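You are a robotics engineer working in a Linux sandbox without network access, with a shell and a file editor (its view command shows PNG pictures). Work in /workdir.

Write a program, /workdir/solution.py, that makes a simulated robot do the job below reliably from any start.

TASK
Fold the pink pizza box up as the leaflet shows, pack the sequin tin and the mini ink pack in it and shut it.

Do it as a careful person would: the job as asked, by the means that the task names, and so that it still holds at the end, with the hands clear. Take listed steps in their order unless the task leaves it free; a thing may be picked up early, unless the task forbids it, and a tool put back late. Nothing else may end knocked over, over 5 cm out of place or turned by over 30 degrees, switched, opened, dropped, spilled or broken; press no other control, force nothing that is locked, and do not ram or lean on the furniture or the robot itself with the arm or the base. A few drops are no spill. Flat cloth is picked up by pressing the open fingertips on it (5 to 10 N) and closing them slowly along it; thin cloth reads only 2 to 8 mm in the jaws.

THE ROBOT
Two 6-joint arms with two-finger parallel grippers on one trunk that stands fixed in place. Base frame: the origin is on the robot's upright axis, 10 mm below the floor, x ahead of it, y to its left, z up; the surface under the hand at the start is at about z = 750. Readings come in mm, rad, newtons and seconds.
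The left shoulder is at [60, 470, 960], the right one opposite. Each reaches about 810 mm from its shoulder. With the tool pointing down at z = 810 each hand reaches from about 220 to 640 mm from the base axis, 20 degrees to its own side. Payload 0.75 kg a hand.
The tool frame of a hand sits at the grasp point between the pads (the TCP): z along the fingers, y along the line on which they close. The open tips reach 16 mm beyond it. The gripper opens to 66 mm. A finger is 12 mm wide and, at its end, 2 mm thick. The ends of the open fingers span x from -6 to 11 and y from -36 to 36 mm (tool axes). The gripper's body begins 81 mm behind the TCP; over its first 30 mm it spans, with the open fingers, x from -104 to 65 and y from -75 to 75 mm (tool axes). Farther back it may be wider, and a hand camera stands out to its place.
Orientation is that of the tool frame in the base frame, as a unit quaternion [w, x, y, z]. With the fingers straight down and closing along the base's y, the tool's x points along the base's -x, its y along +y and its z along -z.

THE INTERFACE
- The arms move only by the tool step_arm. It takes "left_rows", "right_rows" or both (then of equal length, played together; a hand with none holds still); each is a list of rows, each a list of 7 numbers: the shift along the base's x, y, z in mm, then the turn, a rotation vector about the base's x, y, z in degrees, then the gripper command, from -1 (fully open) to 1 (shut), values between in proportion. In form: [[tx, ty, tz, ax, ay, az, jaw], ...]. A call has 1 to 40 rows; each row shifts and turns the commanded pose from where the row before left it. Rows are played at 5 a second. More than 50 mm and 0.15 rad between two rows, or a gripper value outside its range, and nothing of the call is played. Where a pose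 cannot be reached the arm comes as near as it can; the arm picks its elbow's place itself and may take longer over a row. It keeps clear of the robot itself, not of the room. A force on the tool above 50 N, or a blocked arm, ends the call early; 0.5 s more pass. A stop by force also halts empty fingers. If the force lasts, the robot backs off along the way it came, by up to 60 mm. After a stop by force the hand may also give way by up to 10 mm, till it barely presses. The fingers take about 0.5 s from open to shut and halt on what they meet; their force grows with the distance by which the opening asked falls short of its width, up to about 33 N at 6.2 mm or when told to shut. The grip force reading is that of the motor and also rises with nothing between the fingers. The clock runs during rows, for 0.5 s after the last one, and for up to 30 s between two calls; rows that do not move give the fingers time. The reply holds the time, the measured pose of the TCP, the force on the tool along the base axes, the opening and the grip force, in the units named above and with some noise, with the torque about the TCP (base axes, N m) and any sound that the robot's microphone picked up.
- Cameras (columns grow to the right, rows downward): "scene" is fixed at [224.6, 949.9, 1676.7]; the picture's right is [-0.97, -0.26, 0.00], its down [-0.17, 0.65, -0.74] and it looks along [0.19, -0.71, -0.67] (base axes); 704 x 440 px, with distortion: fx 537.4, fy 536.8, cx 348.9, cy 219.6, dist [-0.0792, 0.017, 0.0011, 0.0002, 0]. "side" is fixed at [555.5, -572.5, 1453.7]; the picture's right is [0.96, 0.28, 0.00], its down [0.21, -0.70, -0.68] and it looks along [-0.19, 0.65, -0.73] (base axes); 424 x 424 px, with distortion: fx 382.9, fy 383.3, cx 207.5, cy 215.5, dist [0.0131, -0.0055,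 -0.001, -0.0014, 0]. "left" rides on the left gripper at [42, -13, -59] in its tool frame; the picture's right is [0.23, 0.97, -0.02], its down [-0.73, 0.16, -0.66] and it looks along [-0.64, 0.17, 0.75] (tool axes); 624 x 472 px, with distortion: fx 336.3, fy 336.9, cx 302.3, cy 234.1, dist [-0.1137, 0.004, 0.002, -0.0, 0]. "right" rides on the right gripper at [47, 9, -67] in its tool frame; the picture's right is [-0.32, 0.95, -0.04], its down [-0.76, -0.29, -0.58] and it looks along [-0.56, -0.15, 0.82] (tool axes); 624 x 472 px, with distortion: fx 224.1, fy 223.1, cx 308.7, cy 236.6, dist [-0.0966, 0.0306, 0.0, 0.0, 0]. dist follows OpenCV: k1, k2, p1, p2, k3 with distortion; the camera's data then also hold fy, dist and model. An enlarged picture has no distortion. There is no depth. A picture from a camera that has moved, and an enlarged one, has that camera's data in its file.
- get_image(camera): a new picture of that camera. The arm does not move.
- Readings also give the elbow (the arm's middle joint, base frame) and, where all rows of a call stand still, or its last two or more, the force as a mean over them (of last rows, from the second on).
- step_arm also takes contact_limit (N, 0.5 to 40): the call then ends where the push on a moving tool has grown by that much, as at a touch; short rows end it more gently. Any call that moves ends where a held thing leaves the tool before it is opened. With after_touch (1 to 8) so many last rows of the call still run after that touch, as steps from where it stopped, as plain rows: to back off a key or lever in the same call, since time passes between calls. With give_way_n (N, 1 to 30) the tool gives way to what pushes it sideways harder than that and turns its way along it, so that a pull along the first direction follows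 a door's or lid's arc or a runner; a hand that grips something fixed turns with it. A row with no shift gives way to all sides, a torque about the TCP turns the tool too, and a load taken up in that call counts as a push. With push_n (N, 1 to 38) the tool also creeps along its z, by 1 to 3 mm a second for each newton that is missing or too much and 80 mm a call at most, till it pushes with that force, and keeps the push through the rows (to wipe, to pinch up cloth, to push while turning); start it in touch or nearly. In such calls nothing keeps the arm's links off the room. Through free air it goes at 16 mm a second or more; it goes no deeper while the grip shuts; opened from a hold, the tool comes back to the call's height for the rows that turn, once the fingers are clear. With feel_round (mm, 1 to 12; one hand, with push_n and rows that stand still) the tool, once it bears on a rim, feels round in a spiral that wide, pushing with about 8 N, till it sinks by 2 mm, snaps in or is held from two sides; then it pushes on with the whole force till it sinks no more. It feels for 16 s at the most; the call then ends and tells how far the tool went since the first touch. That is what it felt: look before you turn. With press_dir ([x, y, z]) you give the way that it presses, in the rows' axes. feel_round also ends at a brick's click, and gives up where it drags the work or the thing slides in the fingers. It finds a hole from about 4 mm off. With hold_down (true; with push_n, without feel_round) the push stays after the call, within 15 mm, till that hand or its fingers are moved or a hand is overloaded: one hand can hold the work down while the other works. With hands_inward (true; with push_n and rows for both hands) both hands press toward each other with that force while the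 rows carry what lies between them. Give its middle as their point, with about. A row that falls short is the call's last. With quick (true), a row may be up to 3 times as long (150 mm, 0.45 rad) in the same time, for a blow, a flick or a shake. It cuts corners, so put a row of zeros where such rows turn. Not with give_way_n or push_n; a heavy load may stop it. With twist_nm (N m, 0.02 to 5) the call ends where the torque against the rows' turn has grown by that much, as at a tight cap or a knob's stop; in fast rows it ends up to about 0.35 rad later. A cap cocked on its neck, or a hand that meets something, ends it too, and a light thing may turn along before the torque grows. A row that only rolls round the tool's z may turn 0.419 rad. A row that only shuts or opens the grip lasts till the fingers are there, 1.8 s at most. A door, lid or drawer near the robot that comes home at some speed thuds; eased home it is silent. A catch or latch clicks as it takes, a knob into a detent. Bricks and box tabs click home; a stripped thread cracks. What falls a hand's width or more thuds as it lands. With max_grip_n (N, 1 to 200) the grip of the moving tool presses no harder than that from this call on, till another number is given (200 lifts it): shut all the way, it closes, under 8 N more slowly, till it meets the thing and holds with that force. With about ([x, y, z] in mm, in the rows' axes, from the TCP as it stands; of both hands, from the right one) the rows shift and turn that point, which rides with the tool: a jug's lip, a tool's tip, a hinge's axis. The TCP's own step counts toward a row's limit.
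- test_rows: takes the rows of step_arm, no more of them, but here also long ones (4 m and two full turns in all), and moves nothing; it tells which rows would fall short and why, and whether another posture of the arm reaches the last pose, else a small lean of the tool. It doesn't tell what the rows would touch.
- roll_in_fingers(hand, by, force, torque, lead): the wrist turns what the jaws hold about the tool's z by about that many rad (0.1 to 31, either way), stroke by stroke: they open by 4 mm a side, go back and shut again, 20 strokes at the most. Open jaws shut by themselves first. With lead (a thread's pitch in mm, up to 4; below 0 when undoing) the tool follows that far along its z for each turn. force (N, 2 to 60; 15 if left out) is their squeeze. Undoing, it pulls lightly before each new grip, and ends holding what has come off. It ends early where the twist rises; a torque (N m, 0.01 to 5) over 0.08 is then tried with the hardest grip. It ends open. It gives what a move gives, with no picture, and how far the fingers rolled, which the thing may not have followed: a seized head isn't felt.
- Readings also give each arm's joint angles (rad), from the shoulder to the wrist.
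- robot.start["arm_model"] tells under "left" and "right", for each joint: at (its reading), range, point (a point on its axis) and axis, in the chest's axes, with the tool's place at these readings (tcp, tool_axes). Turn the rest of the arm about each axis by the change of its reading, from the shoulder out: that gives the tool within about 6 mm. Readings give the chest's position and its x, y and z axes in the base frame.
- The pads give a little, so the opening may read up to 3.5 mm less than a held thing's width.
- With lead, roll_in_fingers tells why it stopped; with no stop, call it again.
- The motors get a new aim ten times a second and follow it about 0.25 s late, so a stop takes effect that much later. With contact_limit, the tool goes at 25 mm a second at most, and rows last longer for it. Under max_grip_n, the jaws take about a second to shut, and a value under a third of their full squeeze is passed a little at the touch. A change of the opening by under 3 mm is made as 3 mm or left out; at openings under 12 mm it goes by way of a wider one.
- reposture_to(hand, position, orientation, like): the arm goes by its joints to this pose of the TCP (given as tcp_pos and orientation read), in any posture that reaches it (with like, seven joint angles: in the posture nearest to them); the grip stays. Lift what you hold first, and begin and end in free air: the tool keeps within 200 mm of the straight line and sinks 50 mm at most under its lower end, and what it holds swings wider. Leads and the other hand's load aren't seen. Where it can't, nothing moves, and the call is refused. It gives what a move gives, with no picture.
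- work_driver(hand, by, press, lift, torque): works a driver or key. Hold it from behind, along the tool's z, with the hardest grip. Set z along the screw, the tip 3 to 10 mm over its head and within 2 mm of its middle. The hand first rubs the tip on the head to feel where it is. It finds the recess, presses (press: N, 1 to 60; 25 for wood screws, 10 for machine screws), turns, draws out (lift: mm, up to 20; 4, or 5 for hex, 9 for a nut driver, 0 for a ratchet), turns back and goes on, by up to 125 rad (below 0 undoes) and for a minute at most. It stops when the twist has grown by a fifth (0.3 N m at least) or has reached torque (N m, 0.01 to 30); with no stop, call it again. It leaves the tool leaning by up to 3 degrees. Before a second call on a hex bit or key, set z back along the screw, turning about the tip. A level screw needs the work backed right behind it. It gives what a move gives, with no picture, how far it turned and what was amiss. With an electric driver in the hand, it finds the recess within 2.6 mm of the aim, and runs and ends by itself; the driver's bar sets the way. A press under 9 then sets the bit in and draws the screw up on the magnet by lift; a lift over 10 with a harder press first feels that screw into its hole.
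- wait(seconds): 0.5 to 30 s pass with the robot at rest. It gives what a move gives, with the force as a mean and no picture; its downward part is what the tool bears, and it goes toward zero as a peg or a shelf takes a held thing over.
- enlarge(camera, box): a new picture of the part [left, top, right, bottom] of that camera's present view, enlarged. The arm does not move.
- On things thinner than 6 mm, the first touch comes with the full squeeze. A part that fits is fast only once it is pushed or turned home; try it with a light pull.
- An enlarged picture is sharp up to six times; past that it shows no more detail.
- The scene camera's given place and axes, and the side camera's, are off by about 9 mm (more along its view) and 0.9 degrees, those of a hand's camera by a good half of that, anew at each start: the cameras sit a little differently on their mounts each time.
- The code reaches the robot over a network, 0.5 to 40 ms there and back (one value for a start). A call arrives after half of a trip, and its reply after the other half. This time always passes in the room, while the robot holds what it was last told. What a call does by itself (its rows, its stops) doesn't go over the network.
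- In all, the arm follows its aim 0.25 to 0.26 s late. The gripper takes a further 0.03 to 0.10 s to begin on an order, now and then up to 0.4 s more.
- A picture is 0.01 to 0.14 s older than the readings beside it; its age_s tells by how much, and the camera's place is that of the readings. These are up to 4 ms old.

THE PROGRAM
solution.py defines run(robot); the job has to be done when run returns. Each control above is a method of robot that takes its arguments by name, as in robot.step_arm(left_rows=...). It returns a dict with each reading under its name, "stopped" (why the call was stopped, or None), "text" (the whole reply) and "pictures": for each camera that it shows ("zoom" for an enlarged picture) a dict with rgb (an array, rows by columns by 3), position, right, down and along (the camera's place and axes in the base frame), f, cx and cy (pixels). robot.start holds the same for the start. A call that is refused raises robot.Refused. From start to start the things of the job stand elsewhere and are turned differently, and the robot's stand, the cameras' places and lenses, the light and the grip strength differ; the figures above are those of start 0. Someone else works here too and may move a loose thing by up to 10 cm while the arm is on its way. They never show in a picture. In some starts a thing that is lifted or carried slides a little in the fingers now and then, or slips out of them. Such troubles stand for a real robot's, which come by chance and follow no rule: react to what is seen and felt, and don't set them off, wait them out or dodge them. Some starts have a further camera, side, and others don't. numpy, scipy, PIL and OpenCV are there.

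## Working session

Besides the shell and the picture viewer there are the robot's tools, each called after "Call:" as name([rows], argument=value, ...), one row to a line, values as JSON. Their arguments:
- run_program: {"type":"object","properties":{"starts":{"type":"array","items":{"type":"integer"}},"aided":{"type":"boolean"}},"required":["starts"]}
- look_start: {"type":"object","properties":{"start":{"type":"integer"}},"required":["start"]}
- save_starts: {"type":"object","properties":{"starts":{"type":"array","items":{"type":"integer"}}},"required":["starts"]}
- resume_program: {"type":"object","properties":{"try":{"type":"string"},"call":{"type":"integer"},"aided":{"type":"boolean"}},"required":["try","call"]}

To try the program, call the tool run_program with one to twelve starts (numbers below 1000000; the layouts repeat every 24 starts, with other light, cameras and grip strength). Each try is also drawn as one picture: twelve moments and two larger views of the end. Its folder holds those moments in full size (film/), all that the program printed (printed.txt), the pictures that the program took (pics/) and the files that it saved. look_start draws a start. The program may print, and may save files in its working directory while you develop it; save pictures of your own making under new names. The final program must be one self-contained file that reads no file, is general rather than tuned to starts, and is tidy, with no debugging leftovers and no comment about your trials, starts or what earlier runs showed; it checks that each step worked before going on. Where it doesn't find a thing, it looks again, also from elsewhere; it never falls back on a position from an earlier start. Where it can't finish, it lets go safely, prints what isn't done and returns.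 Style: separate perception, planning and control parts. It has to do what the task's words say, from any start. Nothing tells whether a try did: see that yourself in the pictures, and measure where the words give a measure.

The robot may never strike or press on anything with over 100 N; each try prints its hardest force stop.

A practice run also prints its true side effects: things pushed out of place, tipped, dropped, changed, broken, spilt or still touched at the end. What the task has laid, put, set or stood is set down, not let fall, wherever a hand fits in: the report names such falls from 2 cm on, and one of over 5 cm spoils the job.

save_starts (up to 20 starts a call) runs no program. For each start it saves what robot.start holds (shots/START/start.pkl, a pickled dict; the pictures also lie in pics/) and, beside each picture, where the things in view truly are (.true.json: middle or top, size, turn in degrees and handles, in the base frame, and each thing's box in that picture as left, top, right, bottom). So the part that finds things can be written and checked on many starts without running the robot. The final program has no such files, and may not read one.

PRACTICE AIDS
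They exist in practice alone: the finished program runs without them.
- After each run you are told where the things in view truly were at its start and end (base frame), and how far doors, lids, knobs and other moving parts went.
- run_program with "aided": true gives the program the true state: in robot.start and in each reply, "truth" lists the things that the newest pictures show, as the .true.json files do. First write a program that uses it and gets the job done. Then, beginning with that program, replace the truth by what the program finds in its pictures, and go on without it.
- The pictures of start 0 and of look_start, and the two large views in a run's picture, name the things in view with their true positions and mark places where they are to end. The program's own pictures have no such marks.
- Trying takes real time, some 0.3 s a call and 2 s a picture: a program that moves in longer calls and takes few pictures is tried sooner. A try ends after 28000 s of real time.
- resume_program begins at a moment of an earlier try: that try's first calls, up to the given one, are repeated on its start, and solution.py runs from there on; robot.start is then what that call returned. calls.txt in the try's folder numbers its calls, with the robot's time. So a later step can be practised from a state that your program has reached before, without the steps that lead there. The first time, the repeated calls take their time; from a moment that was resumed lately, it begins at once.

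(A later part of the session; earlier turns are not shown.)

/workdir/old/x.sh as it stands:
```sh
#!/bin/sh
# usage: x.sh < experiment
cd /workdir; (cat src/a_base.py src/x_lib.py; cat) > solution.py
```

```bash
cd /workdir && cat src/c_control.py
```

```text
from a_geometry import *
# ======================================================================================
# Control
# ======================================================================================

OPEN, SHUT = 66, 0
GRIP_STIFFNESS = 2.8
JOINT_STIFFNESS = np.array([150, 210, 220, 50, 60, 20.])


class Trouble(Exception):
    """A step could not be done as planned."""


class Way:
    """A waypoint: the hand's pose, its opening, and a downward push at `at` along the tool's y."""

    def __init__(self, T, jaw=None, push=0, at=0, speed=25, spin=6):
        self.T, self.jaw, self.push, self.at, self.speed, self.spin = T, jaw, push, at, speed, spin


class Arm:
    """Turns true poses into rows that make up for the arm's zero errors, sag and friction."""

    def __init__(self, hand):
        self.hand = hand
        self.zero_error, self.footing = np.zeros(6), np.eye(4)
        self.jaw = OPEN
        self.trim = np.zeros(6)
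        self.command = self.aim = self.heading = self.torque = None

    def restart(self, command, joints):
        self.command, self.aim = command, joints
        self.heading, self.torque = np.zeros(6), np.zeros(6)

    def pose_at(self, joints):
        return self.footing @ forward(self.hand, joints + self.zero_error)

    @property
    def target(self):
        return self.pose_at(self.aim)

    def solve(self, T):
        """The joint readings at which the hand truly has this pose, or None."""
        q = inverse(self.hand, inv(self.footing) @ T)
        if q is None:
            return None
        q = q - self.zero_error
        return q if np.all((q > JOINT_LOW) & (q < JOINT_HIGH)) else None

    def command_before(self, rows):
        T = self.command
        for row in rows[::-1]:
            T = pose(exp(-np.radians(row[3:6])) @ T[:3, :3], T[:3, 3] - row[:3])
        return T

    def rows_to_joints(self, q, push=0, at=0):
        T, points, axes = arm_chain(self.hand, q)
        torque = np.cross(axes, apply(T, at * Y) - points) @ (-push * Z) / 1000
        change = q - self.aim + (torque - self.torque) / JOINT_STIFFNESS
        self.heading = np.clip(self.heading + change / np.radians(0.06), -1, 1)
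        self.aim, self.torque = q, torque
        g = gravity_torques(self.hand, q)
        friction = np.radians([0.18, 0.41 + 0.115 * abs(g[1] - torque[1]), 0.5, 0.17, 0.28, 0.19])
        sag = np.radians([0, 0.17 + 0.18 * g[1], 0.42, 0.8 * g[3], 0.4 * g[4] - 0.06, 0])
        lead = self.trim - sag + friction * self.heading + torque / JOINT_STIFFNESS
        command = forward(self.hand, q + lead) @ inv(TCP_TO_TIP)
        step, rotation = difference(self.command, command)
        self.command = command
        n = int(max(np.linalg.norm(step) / 49, np.linalg.norm(rotation) / 0.148)) + 1
        return [[*map(float, np.r_[step, np.degrees(rotation)] / n), float(1 - 2 * self.jaw / OPEN)]] * n

    def rows_along(self, ways):
        """Rows for straight moves through the waypoints."""
        here, plan = self.target, []
        for way in ways:
            step, rotation = difference(here, way.T)
            n = int(max(np.linalg.norm(step) / way.speed, np.degrees(np.linalg.norm(rotation)) / way.spin)) + 1
            for t in np.arange(1, n + 1) / n:
                q = self.solve(pose(exp(rotation * t) @ here[:3, :3], here[:3, 3] + step * t))
                if q is None or np.abs(q - (plan[-1][0] if plan else self.aim)).max() > 1:
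                    raise Trouble(f'the {self.hand} arm cannot reach {np.round(way.T[:3, 3])}')
                plan.append((q, way))
            here = way.T
        rows = []
        for q, way in plan:
            self.jaw = self.jaw if way.jaw is None else way.jaw
            rows += self.rows_to_joints(q, way.push, way.at)
        return rows

    def rows_swinging(self, T):
        """Rows for a straight move in free air in which the wrist's joints turn evenly."""
        start, end, here = self.aim, self.solve(T), self.target
        if end is None:
            raise Trouble(f'the {self.hand} arm cannot reach {np.round(T[:3, 3])}')
        step = T[:3, 3] - here[:3, 3]
        n = int(max(np.linalg.norm(step) / 28, np.abs(end - start).max() / 0.12)) + 1
        rows = []
        for t in np.arange(1, n + 1) / n:
            even = start + (end - start) * t
            q = self.solve(pose(self.pose_at(even)[:3, :3], here[:3, 3] + step * t))
            rows += self.rows_to_joints(even if q is None or np.abs(q - even).max() > 0.6 else q)
        return rows


def padded(rows):
    """The hands' rows at equal length: the hand that is done first holds still."""
    count = max(map(len, rows.values()))
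    return {hand: r + [[0.] * 6 + r[-1][6:]] * (count - len(r)) for hand, r in rows.items()}


class Rig:
    """The robot's two arms."""

    def __init__(self, robot):
        self.robot, self.reply = robot, robot.start
        self.arms = {hand: Arm(hand) for hand in SHOULDER}
        self.heard = []

    def joints(self, hand):
        return read_joints(self.reply, hand)

    def where(self, hand):
        return self.arms[hand].pose_at(self.joints(hand))

    def target(self, hand):
        return self.arms[hand].target

    def width(self, hand):
        return self.reply[hand + '_grip_width']

    def squeeze(self, hand):
        return self.reply[hand + '_grip_force']

    def reaches(self, hand, *poses):
        return all(self.arms[hand].solve(T) is not None and not meets_platform(T) for T in poses)

    def adopt(self, calibration):
        for hand, arm in self.arms.items():
            arm.zero_error, arm.footing = calibration.zero_error(hand), calibration.footing(hand)

    def order(self, hand, T):
        """Gives the arm an absolute command, from which rows can be reckoned."""
        x, y, z, w = Rotation.from_matrix(T[:3, :3]).as_quat().tolist()
        self.reply = self.robot.reposture_to(hand=hand, position=T[:3, 3].tolist(), orientation=[w, x, y, z],
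                                             like=self.reply[hand + '_joint angles'])

    def anchor(self, hand):
        T = shift(z=15) @ read_tcp(self.reply, hand)
        self.order(hand, T)
        self.arms[hand].restart(T, self.joints(hand))

    def play(self, rows):
        """Plays rows of one or both hands.

        Card that is being folded may lose touch with a finger, which stops the call. The rows then go on.
        """
        rows, done = padded(rows), 0
        while done < max(map(len, rows.values())):
            self.reply = self.robot.step_arm(**{hand + '_rows': r[done:done + 40] for hand, r in rows.items()})
            fault = self.reply['stopped'] or next((key for key in self.reply if 'out of reach' in key), None)
            lost = fault and re.search(r'row (\d+).*left the tool', fault)
            done += int(lost.group(1)) if lost else 40
            for hand, arm in self.arms.items():
                if hand in rows and lost:
                    print('LOST', TAP.n, fault)
                    self.order(hand, arm.command_before(rows[hand][done:]))
                elif hand in rows and fault:
                    arm.restart(read_tcp(self.reply, hand), self.joints(hand))
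            if fault and not lost:
                raise Trouble(fault)

    def move(self, hand, *ways):
        self.play({hand: self.arms[hand].rows_along(ways)})

    def swing(self, hand, T, jaw=None):
        if jaw is not None:
            self.arms[hand].jaw = jaw
        self.play({hand: self.arms[hand].rows_swinging(T)})

    def travel(self, hand, T, height, jaw=None):
        """Goes up to at least this height, over to the pose, and down to it."""
        arm, here = self.arms[hand], self.target(hand)
        above = shift(z=max(0, height - T[2, 3])) @ T
        if not self.reaches(hand, above, T):
            raise Trouble(f'the {hand} arm cannot reach {np.round(T[:3, 3])}')
        if here[2, 3] < height - 1:
            self.move(hand, Way(shift(z=height - here[2, 3]) @ here))
        self.swing(hand, above, jaw)
        if height > T[2, 3]:
            self.move(hand, Way(shift(z=min(12, height - T[2, 3])) @ T), Way(T, speed=6))

    def grip(self, hand, jaw):
        self.arms[hand].jaw = jaw
        self.play({hand: [[0.] * 6 + [float(1 - 2 * jaw / OPEN)]] * 2})

    def pinch(self, hand, force):
        """Narrows the jaws till they squeeze with about this force. They cannot move by less than 3 mm."""
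        arm = self.arms[hand]
        self.grip(hand, arm.jaw - 3.5)
        for _ in range(4):
            jaw = arm.jaw - (force - self.squeeze(hand)) / GRIP_STIFFNESS
            if abs(jaw - arm.jaw) < 0.7:
                break
            self.grip(hand, max(jaw, arm.jaw) + 3.2)
            self.grip(hand, jaw)

    def let_go(self, hand):
        """After a stop: opens, backs out along the fingers and upward, and starts afresh."""
        self.grip(hand, min(OPEN, max(self.arms[hand].jaw, self.width(hand) + 18)))
        way_out = unit(Z - self.where(hand)[:3, 2])
        self.reply = self.robot.step_arm(**{hand + '_rows': [
            [*map(float, 12 * way_out), 0., 0., 0., float(1 - 2 * self.arms[hand].jaw / OPEN)]] * 6})
        self.anchor(hand)

    def wait(self, seconds):
        self.reply = self.robot.wait(seconds=seconds)

    def trim(self, hand):
        """In free air: learns by how much the joints miss their aim."""
        arm = self.arms[hand]
        arm.trim = np.clip(arm.trim + 0.8 * (arm.aim - self.joints(hand)), -0.01, 0.01)

    def follow(self, hand, ways, force=12):
        """Goes from waypoint to waypoint, and makes up for the give of the arm up to about this force."""
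        arm = self.arms[hand]
        limit = force * np.array([0.6, 0.6, 0.4, 0.2, 0.2, 0.03]) / JOINT_STIFFNESS
        for way in ways:
            self.move(hand, way)
            arm.trim = np.clip(arm.trim + 0.6 * (arm.aim - self.joints(hand)), -limit, limit)

    def move_both(self, left, right):
        """Both hands pass their waypoints in step."""
        rows = {LEFT: [], RIGHT: []}
        for ways in zip(left, right):
            for hand, part in padded({h: self.arms[h].rows_along([way]) for h, way in zip(rows, ways)}).items():
                rows[hand] += part
        self.play(rows)
```

```bash
cd /workdir && cat src/d_planning.py
```

```text
from c_control import *
# ======================================================================================
# Planning: the hands' ways, from the box as it was last seen
# ======================================================================================

TOP = CARD / 2
SURVEY = {LEFT: [(-150, 35, -150, 330), (180, 0, 0, 220), (-90, 0, 0, 180), (-90, 20, 180, 110),
                 (-90, 25, -90, 130), (-90, 20, 0, 110), (0, 0, 0, 170), (90, 0, 0, 130), (90, 25, 90, 170)],
          RIGHT: [(150, 35, 150, 330), (170, 15, -120, 220), (90, 20, 180, 130), (90, 30, -90, 140),
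                  (90, 15, 0, 130), (60, 0, 0, 220), (-10, 15, -120, 180)]}
PARKED = {LEFT: shift(330, 480, 1020) @ attitude(-45), RIGHT: shift(330, -260, 990) @ attitude(90, 15, -105)}


def viewpoint(arm, seat, target, turned, height):
    """A pose of this attitude, `height` over the target, from which the hand's camera sees it."""
    camera = turned @ seat
    place = target - camera[:3, 3] + camera[:3, 2] * (height + camera[2, 3]) / camera[2, 2]
    place[0] = np.clip(place[0], 290, 450)
    outward = (place - SHOULDER[arm.hand]) * [1, 1, 0]
    place += unit(outward) * max(0, 330 - np.linalg.norm(outward))
    for _ in range(50):
        q = arm.solve(shift(*place) @ turned)
        if q is not None and q[2] > 0.7:
            break
        place -= 10 * unit(outward)
    return shift(*place) @ turned


class Straddle:
    """Poses of a hand whose jaws close across a crease, one finger inside it and one outside."""

    def __init__(self, box, name, flip, along=0):
        outline = apply(PANELS[name].unhinge, PANELS[name].corners)
        self.length, self.flip = outline[:, 0].max(), flip
        self.hinge = box.hinge(name) @ shift(y=outline[outline[:, 0] > self.length - 1, 1].mean() + along)

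    def at(self, x, z, tilt=0, beside=0, skew=0):
        """The point `beside` the hand's middle (outward) is at x, z.

        The wrist tilts inward by `tilt` and leans along the crease by `skew`.
        """
        return (self.hinge @ shift(x, 0, z) @ turn(Y, -tilt) @ shift(x=-beside)
                @ turn(X, skew) @ attitude(-90 * self.flip))


def plan_prying(hand, angle, start_tilt=-2.0, tilt=42, push=22, inset=6):
    """One fingertip holds the card down at the crease; the other pinches the flap's edge and lifts it."""
    edge = hand.length * cos(angle)
    gap, x = edge + inset, -inset - 4
    held, outer_tip = gap - 1.2, hand.flip * gap / 2

    def outer(x, z, tilt):
        return hand.at(x, z, tilt, gap / 2)

    def inner(x, z, tilt, width):
        return hand.at(x, z, tilt, -width / 2)

    def lifting(tilts, width):
        return [Way(inner(x, TOP, t, width), push=push - max(0, t - 15) / 4, at=-outer_tip) for t in tilts]

    ready = Way(outer(edge + 6, 6, -7), gap)
    meet = [Way(outer(edge + out, -TOP, t), push=6, at=outer_tip, speed=3, spin=1.5)
            for out, t in ((6, -7), (-2.5, -7), (-4, start_tilt))]
    meet += [Way(inner(x, TOP, start_tilt, gap), push=force, at=-0.8 * outer_tip) for force in (push / 2, push, push)]
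    lift = lifting((*np.arange(start_tilt, 0.1, 0.3), 0.5, 1.4, *np.arange(3, 22, 1.5)), held)
    lift_on = lifting(np.arange(22, tilt + 0.1, 2), held - 3)
    leave = [Way(inner(x, TOP + 1, tilt, held), gap + 5, 4, -outer_tip), Way(inner(x, 3, tilt * 0.4, held), spin=3),
             Way(inner(x + 4, 12, tilt * 0.4, held), speed=4), Way(inner(x + 4, 50, 0, held))]
    return [ready], meet, lift, lift_on, leave


class Fork:
    """The jaws close on the two faces of a half-raised flap, which turns it in line with the fingers."""

    def __init__(self, hand, angle, lean):
        self.hand = hand
        self.depth = depth = min(24, (hand.length * sin(angle) - 1) / cos(lean))
        touch = depth * np.tan(np.radians(90 + lean - angle)) + CARD
        gap = min(OPEN, touch + 24)
        self.ready = [Way(self.holding(angle, lean, gap, 8) @ shift(z=-depth - 8), gap)]
        self.ways = [Way(self.holding(angle, lean, gap, 8), speed=6)]
        for width in np.arange(gap - 3.3, 12, -3.3):
            slack = max(0, width - touch)
            turned = 90 + lean - np.degrees(np.arctan2(width - slack - CARD, depth))
            self.ways += [Way(self.holding(turned, lean, width, 8 * slack / (gap - touch)), width, speed=8)]
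        self.ways += [Way(self.holding(90 + lean, lean), SHUT, speed=8)] * 3

    def holding(self, angle, tilt, width=0, out=0):
        edge = self.hand.length * np.array([cos(angle), sin(angle)]) + (out, 0)
        return self.hand.at(*edge, tilt, width / 2) @ shift(z=self.depth)


def plan_wall_fold(hand, angle, lean, peak):
    fork = Fork(hand, angle, lean)
    bend = [Way(shift(z=1) @ fork.holding(a, a - 90)) for a in np.linspace(90 + lean, peak, 14)]
    back = [Way(shift(z=1) @ fork.holding(a, a - 90)) for a in np.linspace(peak, 0.6 * peak, 11)]
    return fork.ready, fork.ways + bend, back + plan_leaving(back[-1].T, fork.depth)


def plan_raising(box, flip, peak, end_lean, lean=-35):
    """Takes the front flap by its end and draws the front wall up by it."""
    fork = Fork(Straddle(box, 'inner wall', flip), box['inner wall'], lean)
    held = inv(box.but({'inner wall': 90 + lean}).placed['inner wall']) @ fork.ways[-1].T

    def way(front, slope):
        bent = box.but({'front wall': front, 'inner wall': slope - front})
        return Way(bent.placed['inner wall'] @ held, speed=5)

    lift = [way(peak * t, 90 + lean + (end_lean - lean) * t * t) for t in np.linspace(0, 1, 12)]
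    back = [way(peak * (1 - 0.45 * t), 90 + end_lean + (lean - end_lean) * t) for t in np.linspace(0, 1, 6)]
    return fork.ready, fork.ways + lift, back + plan_leaving(back[-1].T, fork.depth)


def on_edge(box, name, point, depth, skew=0, flip=1):
    """The hand on the two faces of a panel, `depth` past a point (flat x, y) of its edge.

    Without skew the fingers point at the panel's crease; skew turns them in the panel's plane.
    """
    flat = shift(*point) @ pose(PANELS[name].hinge[:3, :3]) @ turn(Z, skew)
    return box.placed[name] @ flat @ turn(Y, 90) @ attitude(90 * flip) @ shift(z=depth)


def plan_taking(T, depth, gap=26):
    return [Way(T @ shift(z=-depth - 12), gap)], [Way(T, speed=10)] + [Way(T, SHUT)] * 4


def plan_leaving(T, depth, gap=26):
    return [Way(T, gap)] * 3 + [Way(T @ shift(z=-depth - 15), speed=12)]


def plan_carry(box, goal, side, skew, flip, lift=5):
    """Takes the box by a side wall to its goal."""
    name, point = side + ' side', (SIDES[side] * (HALF_WIDTH + WALL), 25)
    spin = wrap(goal['yaw'] - box['yaw'])
    start, end = (apply(b.frame, 50 * Y) for b in (box, goal))
    held = inv(box.frame @ shift(y=50)) @ on_edge(box, name, point, 26, skew, flip)
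    path = [shift(*start + t * (end - start)) @ turn(Z, box['yaw'] + t * spin) @ held for t in np.linspace(0, 1, 8)]
    carry = [Way(shift(z=lift) @ T, speed=12, spin=4) for T in path]
    return (*plan_taking(path[0], 26), carry, [Way(path[-1], speed=6)] + plan_leaving(path[-1], 26))


def plan_pressing(box, x, y, turned, gap, push):
    """Two fingertips hold the flat card down."""
    T = box.frame @ shift(x, y, TOP + 6 * abs(turned[2, 0])) @ turned
    return [Way(shift(z=9) @ T, gap)], [Way(T, speed=3)] + [Way(T, push=push)] * 2


def plan_ear(box, name, peak, flip):
    """Takes an ear by its faces from above and turns it about its crease."""
    side, end, _ = name.split()
    s, e = SIDES[side], 1 if end == 'back' else -1
    upright = box.but({side + ' side': max(box[side + ' side'], 84)})

    def holding(angle):
        return on_edge(upright.but({name: angle}), name, (s * 131.7, e * 98), 22, -90 * s * e, flip)

    fold = [Way(holding(a), spin=8) for a in np.linspace(box[name], peak, 19)]
    back = [Way(holding(a), spin=8) for a in np.linspace(peak, 0.6 * peak, 8)]
    return (*plan_taking(fold[0].T, 22), fold, back + plan_leaving(back[-1].T, 22))


def plan_rolling(box, skew, lever=42):
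    """One finger pushes the front flap up and rolls it over; then the jaws clamp the doubled wall."""
    hand = Straddle(box, 'front wall', -1, -25)

    def way(x, z, lean, width=OPEN, **more):
        return Way(hand.at(x, z, -lean, -width / 2, skew * (1 - (lean / 45) ** 2)), width, **more)

    def tip(angle):
        return -(lever + angle / 60) * sin(angle) - angle / 36, WALL + lever * cos(angle)

    first = box['front wall']
    ready = way(112, 90 * sin(first), 42, 48)
    sweep = [way(90 * cos(a), 90 * sin(a), 42, 48, speed=6) for a in np.linspace(first, 88, 7)]
    roll = [way(*tip(a), np.interp(a, (50, 90, 140), (42, 22, 0)), min(OPEN, 44 + a / 2.5), speed=4)
            for a in range(20, 158, 8)]
    narrow = [way(*tip(156), 0, width, speed=4) for width in range(60, 25, -6)]
    clamp = [way(-12, 13, 0, 18), Way(way(-5.6, 13, 0, 6.4).T, 4.5)]
    leave = [Way(clamp[0].T, 24)] * 3 + [Way(shift(z=60) @ clamp[0].T, speed=12)]
    return [ready], sweep, roll, narrow, clamp, leave


def plan_steadying(box, side, y, skew, flip, angle=90.5, push=6, depth=26):
    """Holds a side wall upright, and the box down by it."""
    name = side + ' side'
    start, end = (on_edge(b, name, (SIDES[side] * (HALF_WIDTH + WALL), y), depth, skew * SIDES[side], flip)
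                  for b in (box, box.but({name: angle})))
    ready, take = plan_taking(start, depth)
    return ready, take + [Way(end, speed=3), Way(end, push=push)], plan_leaving(end, depth)


def tipped(box, angle):
    """The motion that tips the tray over its back edge."""
    edge = box.frame @ shift(y=HALF_LENGTH)
    return edge @ turn(X, -angle) @ inv(edge)


def plan_tipping(box, goal, yaw, peak=91):
    """Takes the tray by its front wall to its goal, and tips it up against the back wall lying on the table."""
    held = shift(0, 2.4 - HALF_LENGTH, WALL - 26) @ attitude(yaw)
    start, end = box.frame @ held, goal.frame @ held
    carry = [Way(shift(z=3) @ start), Way(shift(z=3) @ end, speed=12, spin=4)]
    tip = [Way(tipped(goal, a) @ end, push=3) for a in np.linspace(0, peak, 19)]
    back = [Way(way.T) for way in tip[::-1]]
    return (*plan_taking(start, 26), carry + tip, back + plan_leaving(end, 26))


def plan_pinning(box, push=16):
    """Both fingers, lying low, hold the tray down by the top of its front wall."""
    T = box.frame @ shift(0, 17 - HALF_LENGTH, WALL + 6) @ attitude(90, 55, -90)
    return [Way(shift(z=12) @ T, 50)], [Way(T, speed=3)] + [Way(T, push=push)] * 2


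def plan_wing(box, side, peak, flip, skew=70, depth=18):
    """Takes a wing by its front corner, the fingers nearly along its crease, and turns it."""
    name, s = side + ' lid wing', SIDES[side]

    def holding(angle):
        return on_edge(box.but({name: angle}), name, (s * 116, 219), depth, s * skew, flip)

    fold = [Way(holding(a), spin=8) for a in np.linspace(box[name] + 15, peak, 21)]
    back = [Way(holding(a)) for a in np.linspace(peak, 0.66 * peak, 24)]
    return (*plan_taking(fold[0].T, depth), fold, back + plan_leaving(back[-1].T, depth, 34))


def plan_flap(box, peak, flip, low=15, depth=24):
    """Takes the lid's flap by its end, tips the box back by it, and bends it against the table."""
    slope = box['back wall'] + box['lid']

    def holding(angle, share):
        T = on_edge(box.but({'lid flap': angle}), 'lid flap', (0, 282.7), depth, 0, flip)
        return tipped(box, share * (slope - low)) @ T

    first = box['lid flap']
    fold = [Way(holding(first + t * (peak - first), t)) for t in np.linspace(0, 1, 16)]
    back = [Way(holding(peak * (0.55 + 0.45 * t), t)) for t in np.linspace(1, 0, 10)]
    return (*plan_taking(fold[0].T, depth), fold, back + plan_leaving(back[-1].T, depth))


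def plan_closing(box, flip, lever=52):
    """One finger pushes the lid up and over; the other comes to stand behind the back wall."""
    hand = Straddle(box, 'back wall', flip)

    def way(wall, lid, lean=None, off=TOP):
        x, _, z = apply(inv(hand.hinge) @ box.but({'back wall': wall, 'lid': lid}).placed['lid'],
                        (0, HALF_LENGTH + WALL + lever, -off))
        if lean is None:
            lean = np.degrees(np.arccos(max(cos(60), (2 - x) / 65)))
        width = np.interp(wall, (60, 90), (30, OPEN))
        return Way(hand.at(x, z, -lean, -width / 2), width, speed=5)

    wall, lid = box['back wall'], box['lid']
    ready = way(wall, lid, 66, 12)
    up = [way(a, lid, np.interp(a, (wall, 90), (66, 60))) for a in np.linspace(wall, 90, 8)]
    over = [way(90, a) for a in np.linspace(lid, 60, 13)]
    down = [way(90, a) for a in np.linspace(60, 77, 8)]
    home = [way(90, a) for a in np.linspace(77, 90, 5)]
    return [Way(ready.T @ shift(z=-75), ready.jaw)], [ready] + up + over, down, home, [Way(home[-1].T @ shift(z=-50))]


def plan_tucking(box, lever=22, bend=122):
    """The fingertips push the lid's flap in and follow it down into the tray."""
    def way(lid, flap, off=0):
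        panel = box.but({'back wall': 90, 'lid': lid, 'lid flap': flap}).placed['lid flap']
        point = apply(panel, (0, 238.6 + lever, -TOP - 2 - off))
        return Way(pose((box.frame @ attitude(90, 55, -90))[:3, :3], point), 50, speed=5)

    first = box['lid flap']
    push = [way(60, a) for a in np.linspace(first, bend, 10)]
    down = [way(a, bend) for a in np.linspace(60, 77, 8)]
    return [way(60, first, 15)], push, down, [Way(down[-1].T @ shift(z=-30))]
```

```bash
cd /workdir && cat src/e_job.py dev/hooks.py dev/x.sh
```

```text
from b_perception import *
from d_planning import *
# ======================================================================================
# The job: look, plan, move, check
# ======================================================================================


class Job:
    def __init__(self, robot):
        self.rig = Rig(robot)
        self.eyes = Eyes(robot, self.rig)
        self.box = None

    def go_look(self, hand, target, turned, height):
        seat = self.eyes.wide[hand].seat
        self.rig.swing(hand, viewpoint(self.rig.arms[hand], seat, target, turned, height), OPEN)

    def survey(self):
        """Finds the flat blank, and calibrates arms and cameras on views of it."""
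        rig, eyes = self.rig, self.eyes
        for hand in SHOULDER:
            rig.anchor(hand)
            rig.swing(hand, PARKED[hand], OPEN)
        found, middle = [], np.array([380., 170, TABLE_GUESS])
        for hand in SHOULDER:
            for *turned, height in SURVEY[hand]:
                self.go_look(hand, middle, attitude(*turned), height)
                rig.grip(hand, OPEN)
                view = eyes.view(hand)
                T = eyes.calibration.camera(view)
                known = sum(edges.view.camera == hand for edges in found)
                blank = self.box if known else find_blank(view, T, middle[2])
                edges = resect(view, T, blank)
                if edges:
                    found.append(edges)
                    if known in (0, 2):
                        eyes.calibration, self.box = calibrate(found, self.box or blank)
                        middle = apply(self.box.frame, [0, 50, 0]) * [1, 1, 0] + TABLE_GUESS * Z
            rig.swing(hand, PARKED[hand])
        for camera in eyes.fixed:
            view = eyes.close_up(camera, self.box.all_corners())
            found.append(resect(view, view.seat, self.box, (70, 40, 20, 10, 5, 3)))
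        eyes.calibration, self.box = calibrate([edges for edges in found if edges], self.box)
        rig.adopt(eyes.calibration)

    @property
    def clear_height(self):
        return max(self.box.top, self.box['z'] + 40) + 25

    def take_views(self):
        rig, corners = self.rig, self.box.all_corners()
        middle = (corners.min(0) + corners.max(0)) / 2
        T = viewpoint(rig.arms[LEFT], self.eyes.wide[LEFT].seat, middle, attitude(-95, 12, -80), 270)
        rig.travel(LEFT, T, self.clear_height, OPEN)
        rig.grip(LEFT, OPEN)
        return [self.eyes.close_up(camera, corners) for camera in (LEFT, RIGHT, 'scene')]

    def can_follow(self, hand, plan):
        start = plan[0][0].T
        above = shift(z=max(0, self.clear_height - start[2, 3])) @ start
        return self.rig.reaches(hand, above, *(way.T for part in plan for way in part))

    def begin(self, hand, plans):
        """Takes the first plan that the arm can follow, goes to its start and gives its other parts."""
        for plan in plans:
            if self.can_follow(hand, plan):
                start = plan[0][0]
                self.rig.travel(hand, start.T, self.clear_height, start.jaw)
                self.rig.trim(hand)
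                return plan[1:]
        raise Trouble(f'the {hand} arm cannot reach its work')

    def withdraw(self, hand):
        self.rig.travel(hand, PARKED[hand], self.clear_height, OPEN)

    def until(self, done, action, failure, tries=4):
        """Acts and looks until the pictures show that it has worked."""
        for attempt in range(tries):
            if done(attempt):
                return
            try:
                action(attempt)
            except Trouble as trouble:
                print('Trying again:', trouble)
                self.recover()
            self.look()
        if not done(tries):
            raise Trouble(failure)

    def recover(self):
        for hand in SHOULDER:
            if self.rig.where(hand)[2, 3] < self.clear_height:
                self.rig.let_go(hand)
            else:
                self.rig.anchor(hand)
        self.withdraw(RIGHT)

    def straddles(self, name):
        return sorted((Straddle(self.box, name, flip) for flip in (1, -1)), key=lambda hand: -hand.at(0, 0)[1, 0])

    def pry(self, name):
        rig = self.rig
        meet, lift, lift_on, leave = self.begin(LEFT, [plan_prying(hand, self.box[name]) for hand in self.straddles(name)])
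        rig.move(LEFT, *meet)
        rig.pinch(LEFT, 8.5)
        show(rig, LEFT, 'pinch', self.box.hinge(name))
        rig.move(LEFT, *lift)
        show(rig, LEFT, 'half', self.box.hinge(name))
        for _ in range(2):
            if rig.squeeze(LEFT) < 9:
                rig.grip(LEFT, rig.arms[LEFT].jaw - 3.2)
        rig.move(LEFT, *lift_on)
        rig.wait(15)
        show(rig, LEFT, 'peak', self.box.hinge(name))
        rig.move(LEFT, *leave)

    def stand_up(self, name, wanted, peak=134):
        """Folds a flap up from the table until it stays at the wanted angle."""
        rig, peaks, tried = self.rig, [], [0]

        def fold(attempt):
            angle = self.box[name]
            top = peak + min(4 * len(peaks), 8) if angle > 30 else 100
            leans = [max(angle - 90, min(angle - slope, -10)) for slope in (48, 44, 40, 36)[:2 + attempt // 2]]
            plans = [plan_wall_fold(hand, angle, lean, top) for lean in leans for hand in self.straddles(name)
                     if angle > 30 or angle > max(13, tried[0] + 1)]
            if not any(self.can_follow(LEFT, plan) for plan in plans):
                tried[0] = 0
                return self.pry(name)
            tried[0] = angle
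            if angle > 30:
                peaks.append(top)
            bend, leave = self.begin(LEFT, plans)
            rig.move(LEFT, *bend)
            rig.wait(15 if angle > 30 else 1)
            show(rig, LEFT, 'fork', self.box.hinge(name))
            rig.move(LEFT, *leave)

        self.until(lambda _: self.box[name] > wanted - 2 * len(peaks), fold, f'the {name} does not stay up', 10)

    def carry(self, goal, side='right'):
        plans = [plan_carry(self.box, self.box.but(goal), side, skew, flip) for skew in (0, 20, -20) for flip in (1, -1)]
        self.rig.move(LEFT, *sum(self.begin(LEFT, plans), []))
        self.look()

    def fold_ear(self, name, peak=130):
        rig = self.rig
        plans = sorted((plan_ear(self.box, name, peak, flip) for flip in (1, -1)), key=lambda plan: plan[0][0].T[1, 0])
        take, fold, back = self.begin(LEFT, plans)
        rig.move(LEFT, *take, *fold)
        rig.wait(10)
        show(rig, LEFT, 'ear')
        rig.move(LEFT, *back)

# ---------------- dev hooks (never part of the final program)
import pickle, glob, time, sys, traceback
np.set_printoptions(precision=1, suppress=True, linewidth=220)
RESUME = None
def f0(a): return ' '.join('%.0f' % x for x in np.ravel(a))
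def f1(a): return ' '.join('%.1f' % x for x in np.ravel(a))
def ab(n): return ''.join(w[0] for w in n.split()).upper()
class Tap:
    def __init__(s, robot):
        s._r = robot; s.start = robot.start; s.Refused = robot.Refused; s.log = [('start', {}, robot.start)]; s.n0 = 0; s.T = {}; s.fresh = []; s.upd(robot.start); s.notes = []
    def upd(s, r):
        if 'truth' in r: s.fresh = []
        for t in r.get('truth', []): n = t['name'].replace('pink pizza box ', ''); s.T[n] = t; s.fresh.append(n)
    @property
    def n(s): return s.n0 + len(s.log) - 1
    def __getattr__(s, n):
        def f(**k):
            r = getattr(s._r, n)(**k); s.log.append((n, k, r)); s.upd(r)
            for key in r:
                if not key.startswith(('left_', 'right_', 'chest', 'time', 'text', 'stopped', 'truth', 'pictures', 'taken', 'stops')) and 'allow a turn' not in key and n != 'enlarge': print(s.n, key, r[key])
            return r
        return f
TAP = None
def true_box(z):
    b = TAP.T['pink pizza box']
    return Box({'x': b['centre'][0], 'y': b['centre'][1], 'z': z, 'yaw': b['yaw'], **{n: TAP.T[n]['now'] for n in HINGES if n in TAP.T}})
def truth_line():
    if 'pink pizza box' not in TAP.T: return ''
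    b = TAP.T['pink pizza box']; latched = TAP.T.get('back wall', {'now': 0})['now'] > 10
    return 'box ' + f0([*b['centre'], b['yaw'], b['tilt']]) + ' ' + ' '.join(f"{ab(n)}{TAP.T[n]['now']:.0f}" for n in HINGES if n in TAP.T and abs(TAP.T[n]['now']) > 1.5 and not (latched and 'lid' not in n and n != 'back wall' and abs(TAP.T[n]['now'] - 90) < 6))
def show(rig, h, tag='', B=np.eye(4)):
    M, C = rig.where(h), rig.target(h)
    print(TAP.n, tag, h[0], 'e', f1(B[:3, :3].T @ (M[:3, 3] - C[:3, 3])), 'F', f0(rig.reply[h + '_force']), 'w%.1f/%.0f' % (rig.width(h), rig.squeeze(h)), truth_line())
class _P(pickle.Pickler):
    def persistent_id(s, o):
        if o is TAP: return 'TAP'
        if isinstance(o, type) and globals().get(o.__name__) is o and o.__module__ == __name__: return o.__name__
class _U(pickle.Unpickler):
    def persistent_load(s, p): return globals()[p]
def save(state, tag=''):
    with open(f'state{TAP.n}.pkl', 'wb') as f: _P(f).dump((state, TAP.T))
    print('[%d %s]' % (TAP.n, tag))
def load():
    state, T = _U(open(glob.glob(f'/workdir/runs/{RESUME[0]}*/state{RESUME[1]}.pkl')[0], 'rb')).load()
    TAP.n0 = RESUME[1]; TAP.T = {**T, **TAP.T}
    return state
def run(robot):
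    global TAP
    TAP = Tap(robot)
    try: main(TAP)
    finally: pickle.dump(TAP.log, open('log.pkl', 'wb')); _P(open('notes.pkl', 'wb')).dump(TAP.notes)
#!/bin/sh
# usage: x.sh < experiment   (builds a dev solution.py)
cd /workdir; (cat src/?_*.py | grep -v '^from [a-z]_[a-z]* import'; cat dev/hooks.py dev/lib.py; cat) > solution.py
```

```bash
cd /workdir && for f in lib.py e1.py e2.py e3.py e4.py feas.py looks.py t2.py top.py mont.py common.py; do echo "#### $f"; cat dev/$f; done; ls runs; ls shots/0 shots/0/pics; cat shots/0/pics/*scene*.true.json | head -c 3000
```

```text
#### lib.py
def truth_mapped(job):
    t = true_box(job.box['z']); T = job.fix @ t.frame
    return t.but({'x': T[0, 3], 'y': T[1, 3], 'yaw': bearing(T[:3, 0])})
def aided_look(job, *a, **k):
    views = job.take_views(); t = truth_mapped(job)
    job.box = fit_edges(views, job.eyes.calibration, t, {'x': 5, 'y': 5, 'yaw': 2}, (5, 3, 2))
    TAP.notes.append(('look', len(TAP.log), job.box.values, job.eyes.calibration.errors))
    print('   ', truth_line())
    return job.box
Job.look = aided_look
def begin(robot):
    if RESUME: return load()
    job = Job(robot); job.survey(); job.fix = job.box.frame @ inv(true_box(job.box['z']).frame); save(job, 'survey')
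    return job
def drag(job, x, y, yaw):
    rig = job.rig; B = job.box.frame; G = job.box.but({'x': x, 'y': y, 'yaw': yaw}).frame; K = lambda z: shift(0, 50, z) @ attitude(-90)
    rig.travel(LEFT, B @ K(9), job.clear_height, OPEN)
    rig.move(LEFT, Way(B @ K(.8), speed=3), *[Way(B @ K(.8), push=8)] * 2, Way(G @ K(.8), push=8, speed=10), Way(G @ K(60)))
def snap(job, cam='side', r=90, at=(0, 0, 30)):
    job.eyes.close_up(cam, apply(job.box.frame, [at]), r)
def tips(rig, hand, tag=''):
    M = inv(hand.hinge) @ rig.where(LEFT); w = rig.width(LEFT); A, B = (apply(M, s * hand.flip * w / 2 * Y) for s in (-1, 1))
    return '%s A %.1f %.1f B %.1f %.1f t%.1f w%.1f/%.0f' % (tag, A[0], A[2], B[0], B[2], np.degrees(np.arctan2(B[2] - A[2], B[0] - A[0])), w, rig.squeeze(LEFT))
def tipzoom(job, hand, side=1, r=12):
    job.eyes.close_up(LEFT, apply(job.rig.where(LEFT), [side * hand.flip * job.rig.width(LEFT) / 2 * Y]), r)
#### e1.py
SURVEY = {LEFT: [(-150, 35, -150, 330), (180, 0, 0, 220), (-90, 0, 0, 180), (-90, 20, 180, 110), (-90, 25, -90, 130), (-90, 20, 0, 110),
                 (0, 0, 0, 170), (90, 0, 0, 130), (90, 25, 90, 170)],
          RIGHT: [(150, 35, 150, 330), (170, 15, -120, 220), (90, 20, 180, 130), (90, 35, -90, 110), (90, 15, 0, 130), (60, 0, 0, 220), (-10, 15, -120, 180)]}
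PARK = {LEFT: shift(330, 480, 1020) @ attitude(-45), RIGHT: shift(330, -330, 1020) @ attitude(45)}
def main(robot):
    rig = Rig(robot)
    for h in SHOULDER: rig.anchor(h); rig.swing(h, PARK[h])
    mid = apply(true_box(740).frame, [0, 50, 0])
    for c in ('scene', 'side'): robot.get_image(camera=c)
    for h in SHOULDER:
        pic = robot.start['pictures'][h]; K = inv(read_tcp(robot.start, h) @ TCP_TO_TIP); eye = apply(K, pic['position']); ax = K[:3, :3] @ pic['along']
        for i, (yaw, lean, toward, z) in enumerate(SURVEY[h]):
            A = attitude(yaw, lean, toward); e = apply(A, eye); a = apply(A, ax)
            p = mid - e + a * (z + e[2]) / a[2]; p[0] = np.clip(p[0], 290, 450)
            d = (p - SHOULDER[h]) * [1, 1, 0]; p += unit(d) * max(0, 330 - np.linalg.norm(d))
            while (q := rig.arms[h].solve(shift(*p) @ A)) is None or q[2] < .7: p -= unit(d) * 10
            rig.swing(h, shift(*p) @ A); robot.wait(seconds=0.5); robot.get_image(camera=h)
            if i == 0:
                for jaw in (66, 30, 0, 66):
                    rig.grip(h, jaw); robot.wait(seconds=0.5)
                    robot.enlarge(camera=h, box=[190, 80, 480, 300] if h == LEFT else [200, 120, 400, 270])
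        rig.swing(h, PARK[h])
#### e2.py
RESUME=('031',65)
def wall(job, name, flip):
    rig = job.rig; peak = 112
    for i in range(7):
        a = job.box[name]
        if a > 84: break
        H = job.box.hinge(name); hands = [Straddle(H, f) for f in (flip, -flip)]
        if a < 16:
            meet, lift, leave = job.begin(LEFT, [plan_prying(hand, a) for hand in hands])
            rig.move(LEFT, *meet); rig.move(LEFT, *lift[:14]); show(rig, LEFT, 'p1', H)
            rig.move(LEFT, *lift[14:]); show(rig, LEFT, 'p2', H); rig.move(LEFT, *leave)
        else:
            ways, back = job.begin(LEFT, [plan_wall_fold(hand, a, peak) for hand in hands]); peak += 5
            rig.move(LEFT, *ways[:-11]); show(rig, LEFT, 'f1', H); rig.move(LEFT, *ways[-11:]); show(rig, LEFT, 'f2', H); rig.move(LEFT, *back)
        job.look(); print('  ', truth_line())
def main(robot):
    job = begin(robot)
    wall(job, 'right side', -1); save(job); wall(job, 'left side', 1); save(job)
#### e3.py
RESUME=('052',473)
def main(robot):
    job = begin(robot); rig = job.rig
    goal = job.box.but({'x': 385, 'y': 110, 'yaw': -5})
    take, tip, back = job.begin(LEFT, [plan_tipping(job.box, goal, 0, 0)]); rig.move(LEFT, *take, *tip[:3], *back[-5:]); job.look()
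    save(job)
    pin, = job.begin(RIGHT, [plan_pinning(job.box)]); rig.move(RIGHT, *pin); show(rig, RIGHT, 'pin')
    over, down, home, leave = job.begin(LEFT, [plan_closing(job.box, 1)])
    for i in range(0, len(over), 5): rig.move(LEFT, *over[i:i + 5]); show(rig, LEFT, 'over')
    snap(job, 'side', 120, (0, 0, 70))
    ready, push, rdown, rleave = plan_tucking(job.box)
    rig.move(RIGHT, Way(shift(z=6) @ pin[0].T), Way(pin[0].T @ shift(z=-75)), Way(ready[0].T @ shift(z=-50)), *ready); show(rig, RIGHT, 'ready'); snap(job, 'side', 120, (0, 0, 70))
    for i in range(0, len(push), 5): rig.move(RIGHT, *push[i:i + 5]); show(rig, RIGHT, 'push')
    for i in (0, 4): rig.move_both(down[i:i + 4], rdown[i:i + 4]); show(rig, RIGHT, 'down')
    snap(job, 'side', 120, (0, 0, 70))
    rig.move(RIGHT, *rleave); show(rig, RIGHT, 'left go')
    rig.move(LEFT, *home); show(rig, LEFT, 'home'); job.leave = leave; save(job, 'home')
    rig.move(LEFT, *leave); job.withdraw(RIGHT); job.look(); save(job)
#### e4.py
RESUME=('034',163)
def test(rig, hand, poses):
    arm = rig.arms[hand]; here = arm.command; rows = []
    for T in poses:
        C = forward(hand, arm.solve(T)) @ inv(TCP_TO_TIP); s, r = difference(here, C); here = C
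        rows.append([*map(float, np.r_[s, np.degrees(r)]), 0.])
    return rig.robot._r.test_rows(**{hand + '_rows': rows})
def main(robot):
    job = begin(robot); rig = job.rig
    first = True
    for yaw in (-90, 90):
      for lean in (0, 10, 20, 30, 40):
        out = []
        for z in (750, 775, 800):
            lo, hi = 180, 400
            while hi - lo > 3:
                x = (lo + hi) / 2; T = shift(x, 190, z) @ attitude(yaw, lean, 180)
                if not rig.reaches(LEFT, T): lo = x; continue
                t = time.time(); r = test(rig, LEFT, [shift(400, 190, 800) @ attitude(yaw, lean, 180), T])
                bad = 'short' in r['text'] and 'body' in r['text']
                if first: print(time.time() - t, r)
                if bad: lo = x
                else: hi = x
            out.append(hi); first = False
        print(yaw, lean, f0(out))
#### feas.py
from common import *
from d_planning import *
ARMS={h:Arm(h) for h in SHOULDER}
def ok(hand,plan,top=830):
    s=plan[0][0].T; Ts=[shift(z=max(0,top-s[2,3]))@s]+[w.T for p in plan for w in p]
    qs=[ARMS[hand].solve(T) for T in Ts]
    if any(q is None for q in qs) or any(meets_platform(T) for T in Ts): return False
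    return min(q[2] for q in qs)>np.radians(11+22) and np.abs(np.diff(qs,axis=0)).max()<1.5
def chart(f,yaws=(0,),xs=range(450,290,-20),ys=range(300,60,-20),**v):
    print('    ',' | '.join(('yaw %d'%a).ljust(len(ys)) for a in yaws),' y',ys)
    for x in xs: print(x,'',' | '.join(''.join(str(f(Box(dict(x=x,y=y,z=742,yaw=a,**v)))) for y in ys) for a in yaws))
def hand_points(w=20):
    P=[]
    def bx(x0,x1,y0,y1,z0,z1,s=8):
        P.extend([(x,y,z) for x in np.linspace(x0,x1,int((x1-x0)/s)+2) for y in np.linspace(y0,y1,int((y1-y0)/s)+2) for z in np.linspace(z0,z1,int((z1-z0)/s)+2)])
    bx(-104,-60,-22,22,-145,-100); bx(-60,-20,-22,22,-160,-120); bx(-25,25,-35,35,-230,-111); bx(-25,25,-65,65,-115,-97); bx(36,68,-28,28,-100,-72)
    for d in np.arange(0,97,4):
        for s in (-1,1):
            for x in np.linspace(-4.3-min(d*.21,20),7.7+min(d*.51,22),4):
                for y in (w/2,w/2+2+d*.25+(8 if d>70 else 0)): P.append((x,s*y,-d))
    return np.array(P)
from scipy.spatial import cKDTree
def gap(A,B,wa=20,wb=20): return cKDTree(apply(A,hand_points(wa))).query(apply(B,hand_points(wb)))[0].min()
def panel_points(b,names,s=3):
    P=[]
    for n in names:
        c=PANELS[n].corners; g=np.array([(x,y,0) for x in np.linspace(c[:,0].min(),c[:,0].max(),int(np.ptp(c[:,0])/s)+2) for y in np.linspace(c[:,1].min(),c[:,1].max(),int(np.ptp(c[:,1])/s)+2)])
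        g=g[np.all(g@PANELS[n].normals.T<=(c*PANELS[n].normals).sum(1)+1e-6,1)]; P.append(apply(b.placed[n],g))
    return np.concatenate(P)
def boxgap(T,w,b,names): return cKDTree(panel_points(b,names)).query(apply(T,hand_points(w)))[0].min()
tray={'left side':90,'right side':90,'front wall':90,'wall top':90,'inner wall':90,**{s+e+' ear':90 for s in('left ','right ') for e in ('front','back')}}
def why(hand,p): return [''.join('P' if meets_platform(w.T) else '.' if ARMS[hand].solve(w.T) is not None else 'F' if inverse(hand,w.T) is None else str(int(np.argmax((inverse(hand,w.T)<JOINT_LOW)|(inverse(hand,w.T)>JOINT_HIGH)))) for w in part) for part in p]
#### looks.py
from common import *
from b_perception import *
def looks(run):
    """yields (views, calibration, box, truth angles)"""
    d=sorted(glob.glob(f'/workdir/runs/{run}*'))[-1]; L=pickle.load(open(d+'/log.pkl','rb')); N=pickle.load(open(d+'/notes.pkl','rb'))
    for note in N:
        if note[0]!='look': continue
        _,n,values,errors=note[:4]; views=[]; i=n-1
        while L[i][0] in('enlarge','get_image'): i-=1
        for name,k,r in L[i+1:n]: views.append(View(k['camera'],list(r['pictures'].values())[0],L[i][2]))
        yield views,Calibration(errors),Box(values)
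def tile(ims,c,w):
    h=w*3//4; out=[]
    for a in ims:
        if a.ndim==2: a=cv2.cvtColor(np.clip(a,0,255).astype(np.uint8),cv2.COLOR_GRAY2RGB)
        s=min(w/a.shape[1],h/a.shape[0]); a=cv2.resize(a,None,fx=s,fy=s,interpolation=cv2.INTER_AREA)[:h,:w]; o=np.zeros((h,w,3),np.uint8); o[:a.shape[0],:a.shape[1]]=a; out.append(o)
    while len(out)%c: out.append(out[0]*0)
    cv2.imwrite('/workdir/dev/a.png',np.vstack([np.hstack(out[i:i+c]) for i in range(0,len(out),c)])[:,:,::-1])
#### t2.py
from looks import *
import time
ab=lambda n:''.join(w[0] for w in n.split()).upper() if ' ' in n or n=='lid' else n
def levels(views,cal,box):
    out={}
    for v in views:
        e=Edges(v,cal.camera(v),box,4); m=e.outline
        out[v.camera]=np.median(sample(v.pink,np.stack([e.pixels[m]+s*5*e.normal[m] for s in(1,-1)])).mean(0))
    return out
v,c,b=next(looks('041')); LV=levels(v,c,b); print(LV)
rng=np.random.default_rng(int(sys.argv[1])); prev=b.but({'left side':0})
for run in sys.argv[2:]:
  for views,cal,box in looks(run):
    loose=[n for n in HINGES if abs(box[n]-prev[n])>8]
    g=prev.but({'x':box['x']+rng.uniform(-70,70),'y':box['y']+rng.uniform(-70,70),'yaw':box['yaw']+rng.uniform(-25,25)})
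    t=time.time(); est,q=Tracker(views,cal,LV,box.frame[:3,3]).track(g,{n:box[n]+rng.uniform(-12,12) for n in loose},())
    print(run,[ab(n) for n in loose],'q%.2f %.1fs'%(q,time.time()-t),' '.join('%.1f'%(est[k]-box[k]) for k in('x','y','yaw')),' '.join('%s %.0f/%.0f'%(ab(n),est[n],box[n]) for n in HINGES if abs(est[n]-box[n])>2))
    prev=box
#### top.py
from common import *
from b_perception import *
out=[]
for s in range(24):
    T=truth(s); st=start(s); z=T['pink pizza box']['centre'][2]
    xs,ys=np.meshgrid(np.arange(800,50,-3.),np.arange(750,-600,-3.),indexing='ij'); P=np.stack([xs,ys,0*xs+z],-1)
    im=np.zeros(xs.shape+(3,),np.uint8)
    for c in ('side','scene'):
        if c not in st['pictures']: continue
        v=View(c,st['pictures'][c],st); uv=v.project(v.seat,P); m=np.all((uv>1)&(uv<v.size-2),-1); a=sample(v.rgb,uv)
        m&=(a.mean(2)>60)|(im.mean(2)<60); im[m]=a[m]
    px=lambda x,y:(int((750-y)/3),int((800-x)/3))
    for sg in(1,-1): cv2.circle(im,px(60,470*sg),197,(0,255,255),1)
    cv2.line(im,px(170,600),px(170,-600),(255,0,0),1)
    b=Box(dict(x=410,y=110,z=z,yaw=0))
    for n in PANELS: cv2.polylines(im,[np.array([px(*p[:2]) for p in b.corners(n)])],True,(0,0,255))
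    cv2.putText(im,str(s),(3,18),0,.6,(255,255,0),2); out.append(im)
cv2.imwrite('/workdir/dev/a.png',np.vstack([np.hstack(out[i:i+4]) for i in range(0,24,4)])[:,:,::-1])
#### mont.py
import sys,glob,cv2,numpy as np,os
# mont.py run pattern cols width [slice]
run=sorted(glob.glob(f'/workdir/runs/{sys.argv[1]}*'))[-1]
fs=sorted(sum([glob.glob(f'{run}/pics/*{p}*.png') if '/' not in p else glob.glob(f'{run}/{p}') for p in sys.argv[2].split(',')],[]))
if len(sys.argv)>5: fs=eval('fs['+sys.argv[5]+']') if ':' in sys.argv[5] else [fs[int(i)] for i in sys.argv[5].split(',')]
c=int(sys.argv[3]);w=int(sys.argv[4]);h=w*3//4
ims=[]
for f in fs:
    a=cv2.imread(f); s=min(w/a.shape[1],h/a.shape[0]); a=cv2.resize(a,None,fx=s,fy=s,interpolation=cv2.INTER_AREA)[:h,:w]
    o=np.zeros((h,w,3),np.uint8);o[:a.shape[0],:a.shape[1]]=a; cv2.putText(o,os.path.basename(f)[:-4],(3,14),0,.5,(0,255,255));ims.append(o)
while len(ims)%c: ims.append(ims[0]*0)
cv2.imwrite('/workdir/dev/a.png',np.vstack([np.hstack(ims[i:i+c]) for i in range(0,len(ims),c)]))
#### common.py
import json,glob,pickle,numpy as np
def truth(s):
    T={}
    for f in sorted(glob.glob(f'/workdir/shots/{s}/pics/*.true.json')):
        for t in json.load(open(f))['things']: T[t['name']]=t
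    return T
def start(s): return pickle.load(open(f'/workdir/shots/{s}/start.pkl','rb'))
import sys; sys.path.append('/workdir/src')
np.set_printoptions(precision=2,suppress=True,linewidth=200)
def loadlog(n): return pickle.load(open(sorted(glob.glob(f'/workdir/runs/{n}*'))[-1]+'/log.pkl','rb'))
003_start16
004_start17
005_start7
006_start7
007_start12
007_start18
007_start7
008_start7
009_start7
010_start7
011_start7
012_start7
013_start7
014_start7
015_start7
016_start7
017_start7
018_start7
019_start7
020_start7
021_start7
022_start7
023_start7
024_start7
025_start7
026_start7
027_start7
028_start7
029_start7
030_start0
030_start12
030_start7
031_start0
032_start0
033_start0
034_start0
035_start0
036_start0
037_start0
038_start0
039_start0
040_start0
041_start0
042_start0
043_start0
044_start0
045_start0
046_start0
047_start0
048_start0
049_start0
050_start0
051_start0
052_start0
053_start0
shots/0:
pics
start.pkl

shots/0/pics:
000_left.json
000_left.png
000_left.true.json
000_right.json
000_right.png
000_right.true.json
000_scene.json
000_scene.png
000_scene.true.json
000_side.json
000_side.png
000_side.true.json
{"time_s": 0.0, "things": [{"name": "pink pizza box", "centre": [417.0, 109.0, 750.0], "size": [162.0, 129.0, 2.0], "yaw": -2.0, "tilt": 0, "foot_top_z": [749.0, 751.0], "box": [322, 235, 403, 289]}, {"name": "sequin tin", "centre": [489.0, -254.0, 766.0], "size": [49.0, 49.0, 17.0], "yaw": -36.0, "tilt": 0, "foot_top_z": [757.0, 774.0], "box": [362, 154, 379, 169]}, {"name": "pink pizza box inside", "top": [417.0, 110.0, 751.0], "size": [136.0, 96.0], "yaw": -2.0}, {"name": "mini ink pack", "centre": [420.0, -230.0, 766.0], "size": [80.0, 44.0, 17.0], "yaw": -120.0, "tilt": 0, "foot_top_z": [757.0, 774.0], "box": [377, 161, 408, 182]}, {"name": "pink pizza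 box left side", "centre": [310.0, 112.0, 750.0], "moves": "turns", "axis": [0.03, 1.0, 0.0], "pivot": [336.0, 111.0, 750.0], "now": -0.0, "shut_open": [90.0, 0.0], "box": [391, 250, 424, 294]}, {"name": "pink pizza box left back ear", "centre": [314.0, 202.0, 750.0], "handles": [[325.0, 223.0, 750.0]], "moves": "turns", "axis": [1.0, -0.03, 0.0], "pivot": [312.0, 174.0, 750.0], "now": 0.0, "shut_open": [90.0, 0.0], "box": [385, 288, 413, 312]}, {"name": "small project board", "centre": [444.0, -245.0, 753.0], "size": [156.0, 201.0, 8.0], "yaw": 44.0, "tilt": 0, "foot_top_z": [749.0, 757.0], "box": [344, 143, 428, 199]}, {"name": "pink pizza box inner wall", "centre": [412.0, -38.0, 750.0], "handles": [[412.0, -56.0, 750.0]], "moves": "turns", "axis": [-1.0, 0.03, 0.0], "pivot": [413.0, -13.0, 750.0], "now": 0.0, "shut_open": [90.0, 0.0], "box": [347, 208, 411, 233]}, {"name": "pink pizza box back wall", "centre": [420.0, 199.0, 750.0], "moves": "turns", "axis": [1.0, -0.03, 0.0], "pivot": [420.0, 173.0, 750.0], "now": -0.0, "shut_open": [90.0, 0.0], "box": [314, 273, 391, 307]}, {"name": "pink pizza box left front ear", "centre": [308.0, 21.0, 750.0], "handles": [[318.0, -2.0, 750.0]], "moves": "turns", "axis": [-1.0, 0.03, 0.0], "pivot": [308.0, 50.0, 750.0], "now": -0.0, "shut_open": [90.0, 0.0], "box": [404, 233, 427, 254]}, {"name": "pink pizza box wall top", "centre": [413.0, -10.0, 750.0], "moves": "turns", "axis": [-1.0, 0.03, 0.0], "pivot": [414.0, -8.0, 750.0], "now": -0.0, "shut_open": [90.0, 0.0], "box": [346, 220, 408, 234]}, {"name": "pink pizza box left lid wing", "centre": [326.0, 293.0, 750.0], "handles": [[309.0, 306.0, 750.0]], "moves": "turns", "axis": [0.03, 1.0, 0.0], "pivot": [346.0, 289.0, 750.0], "now": 0.0, "shut_open": [90.0, 0.0], "box": [368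, 308, 397, 351]}, {"name": "pink pizza box front wall", "centre": [414.0, 18.0, 750.0], "moves": "turns", "axis": [-1.0, 0.03, 0.0], "pivot": [415.0, 44.0, 750.0], "now": -0.0, "shut_open": [90.0, 0.0], "box": [339, 221, 408, 249]}, {"name": "pink pizza box lid", "centre": [423.0, 286.0, 750.0], "moves": "turns", "axis": [1.0, -0.03, 0.0], "pivot": [421.0, 225.0, 750.0], "now": 0.0, "shut_open": [90.0, 0.0], "box": [295, 289, 383, 352]}, {"name": "pink pizza box right side", "centre": [524.0, 105.0, 750.0], "moves": "turns", "ax
```

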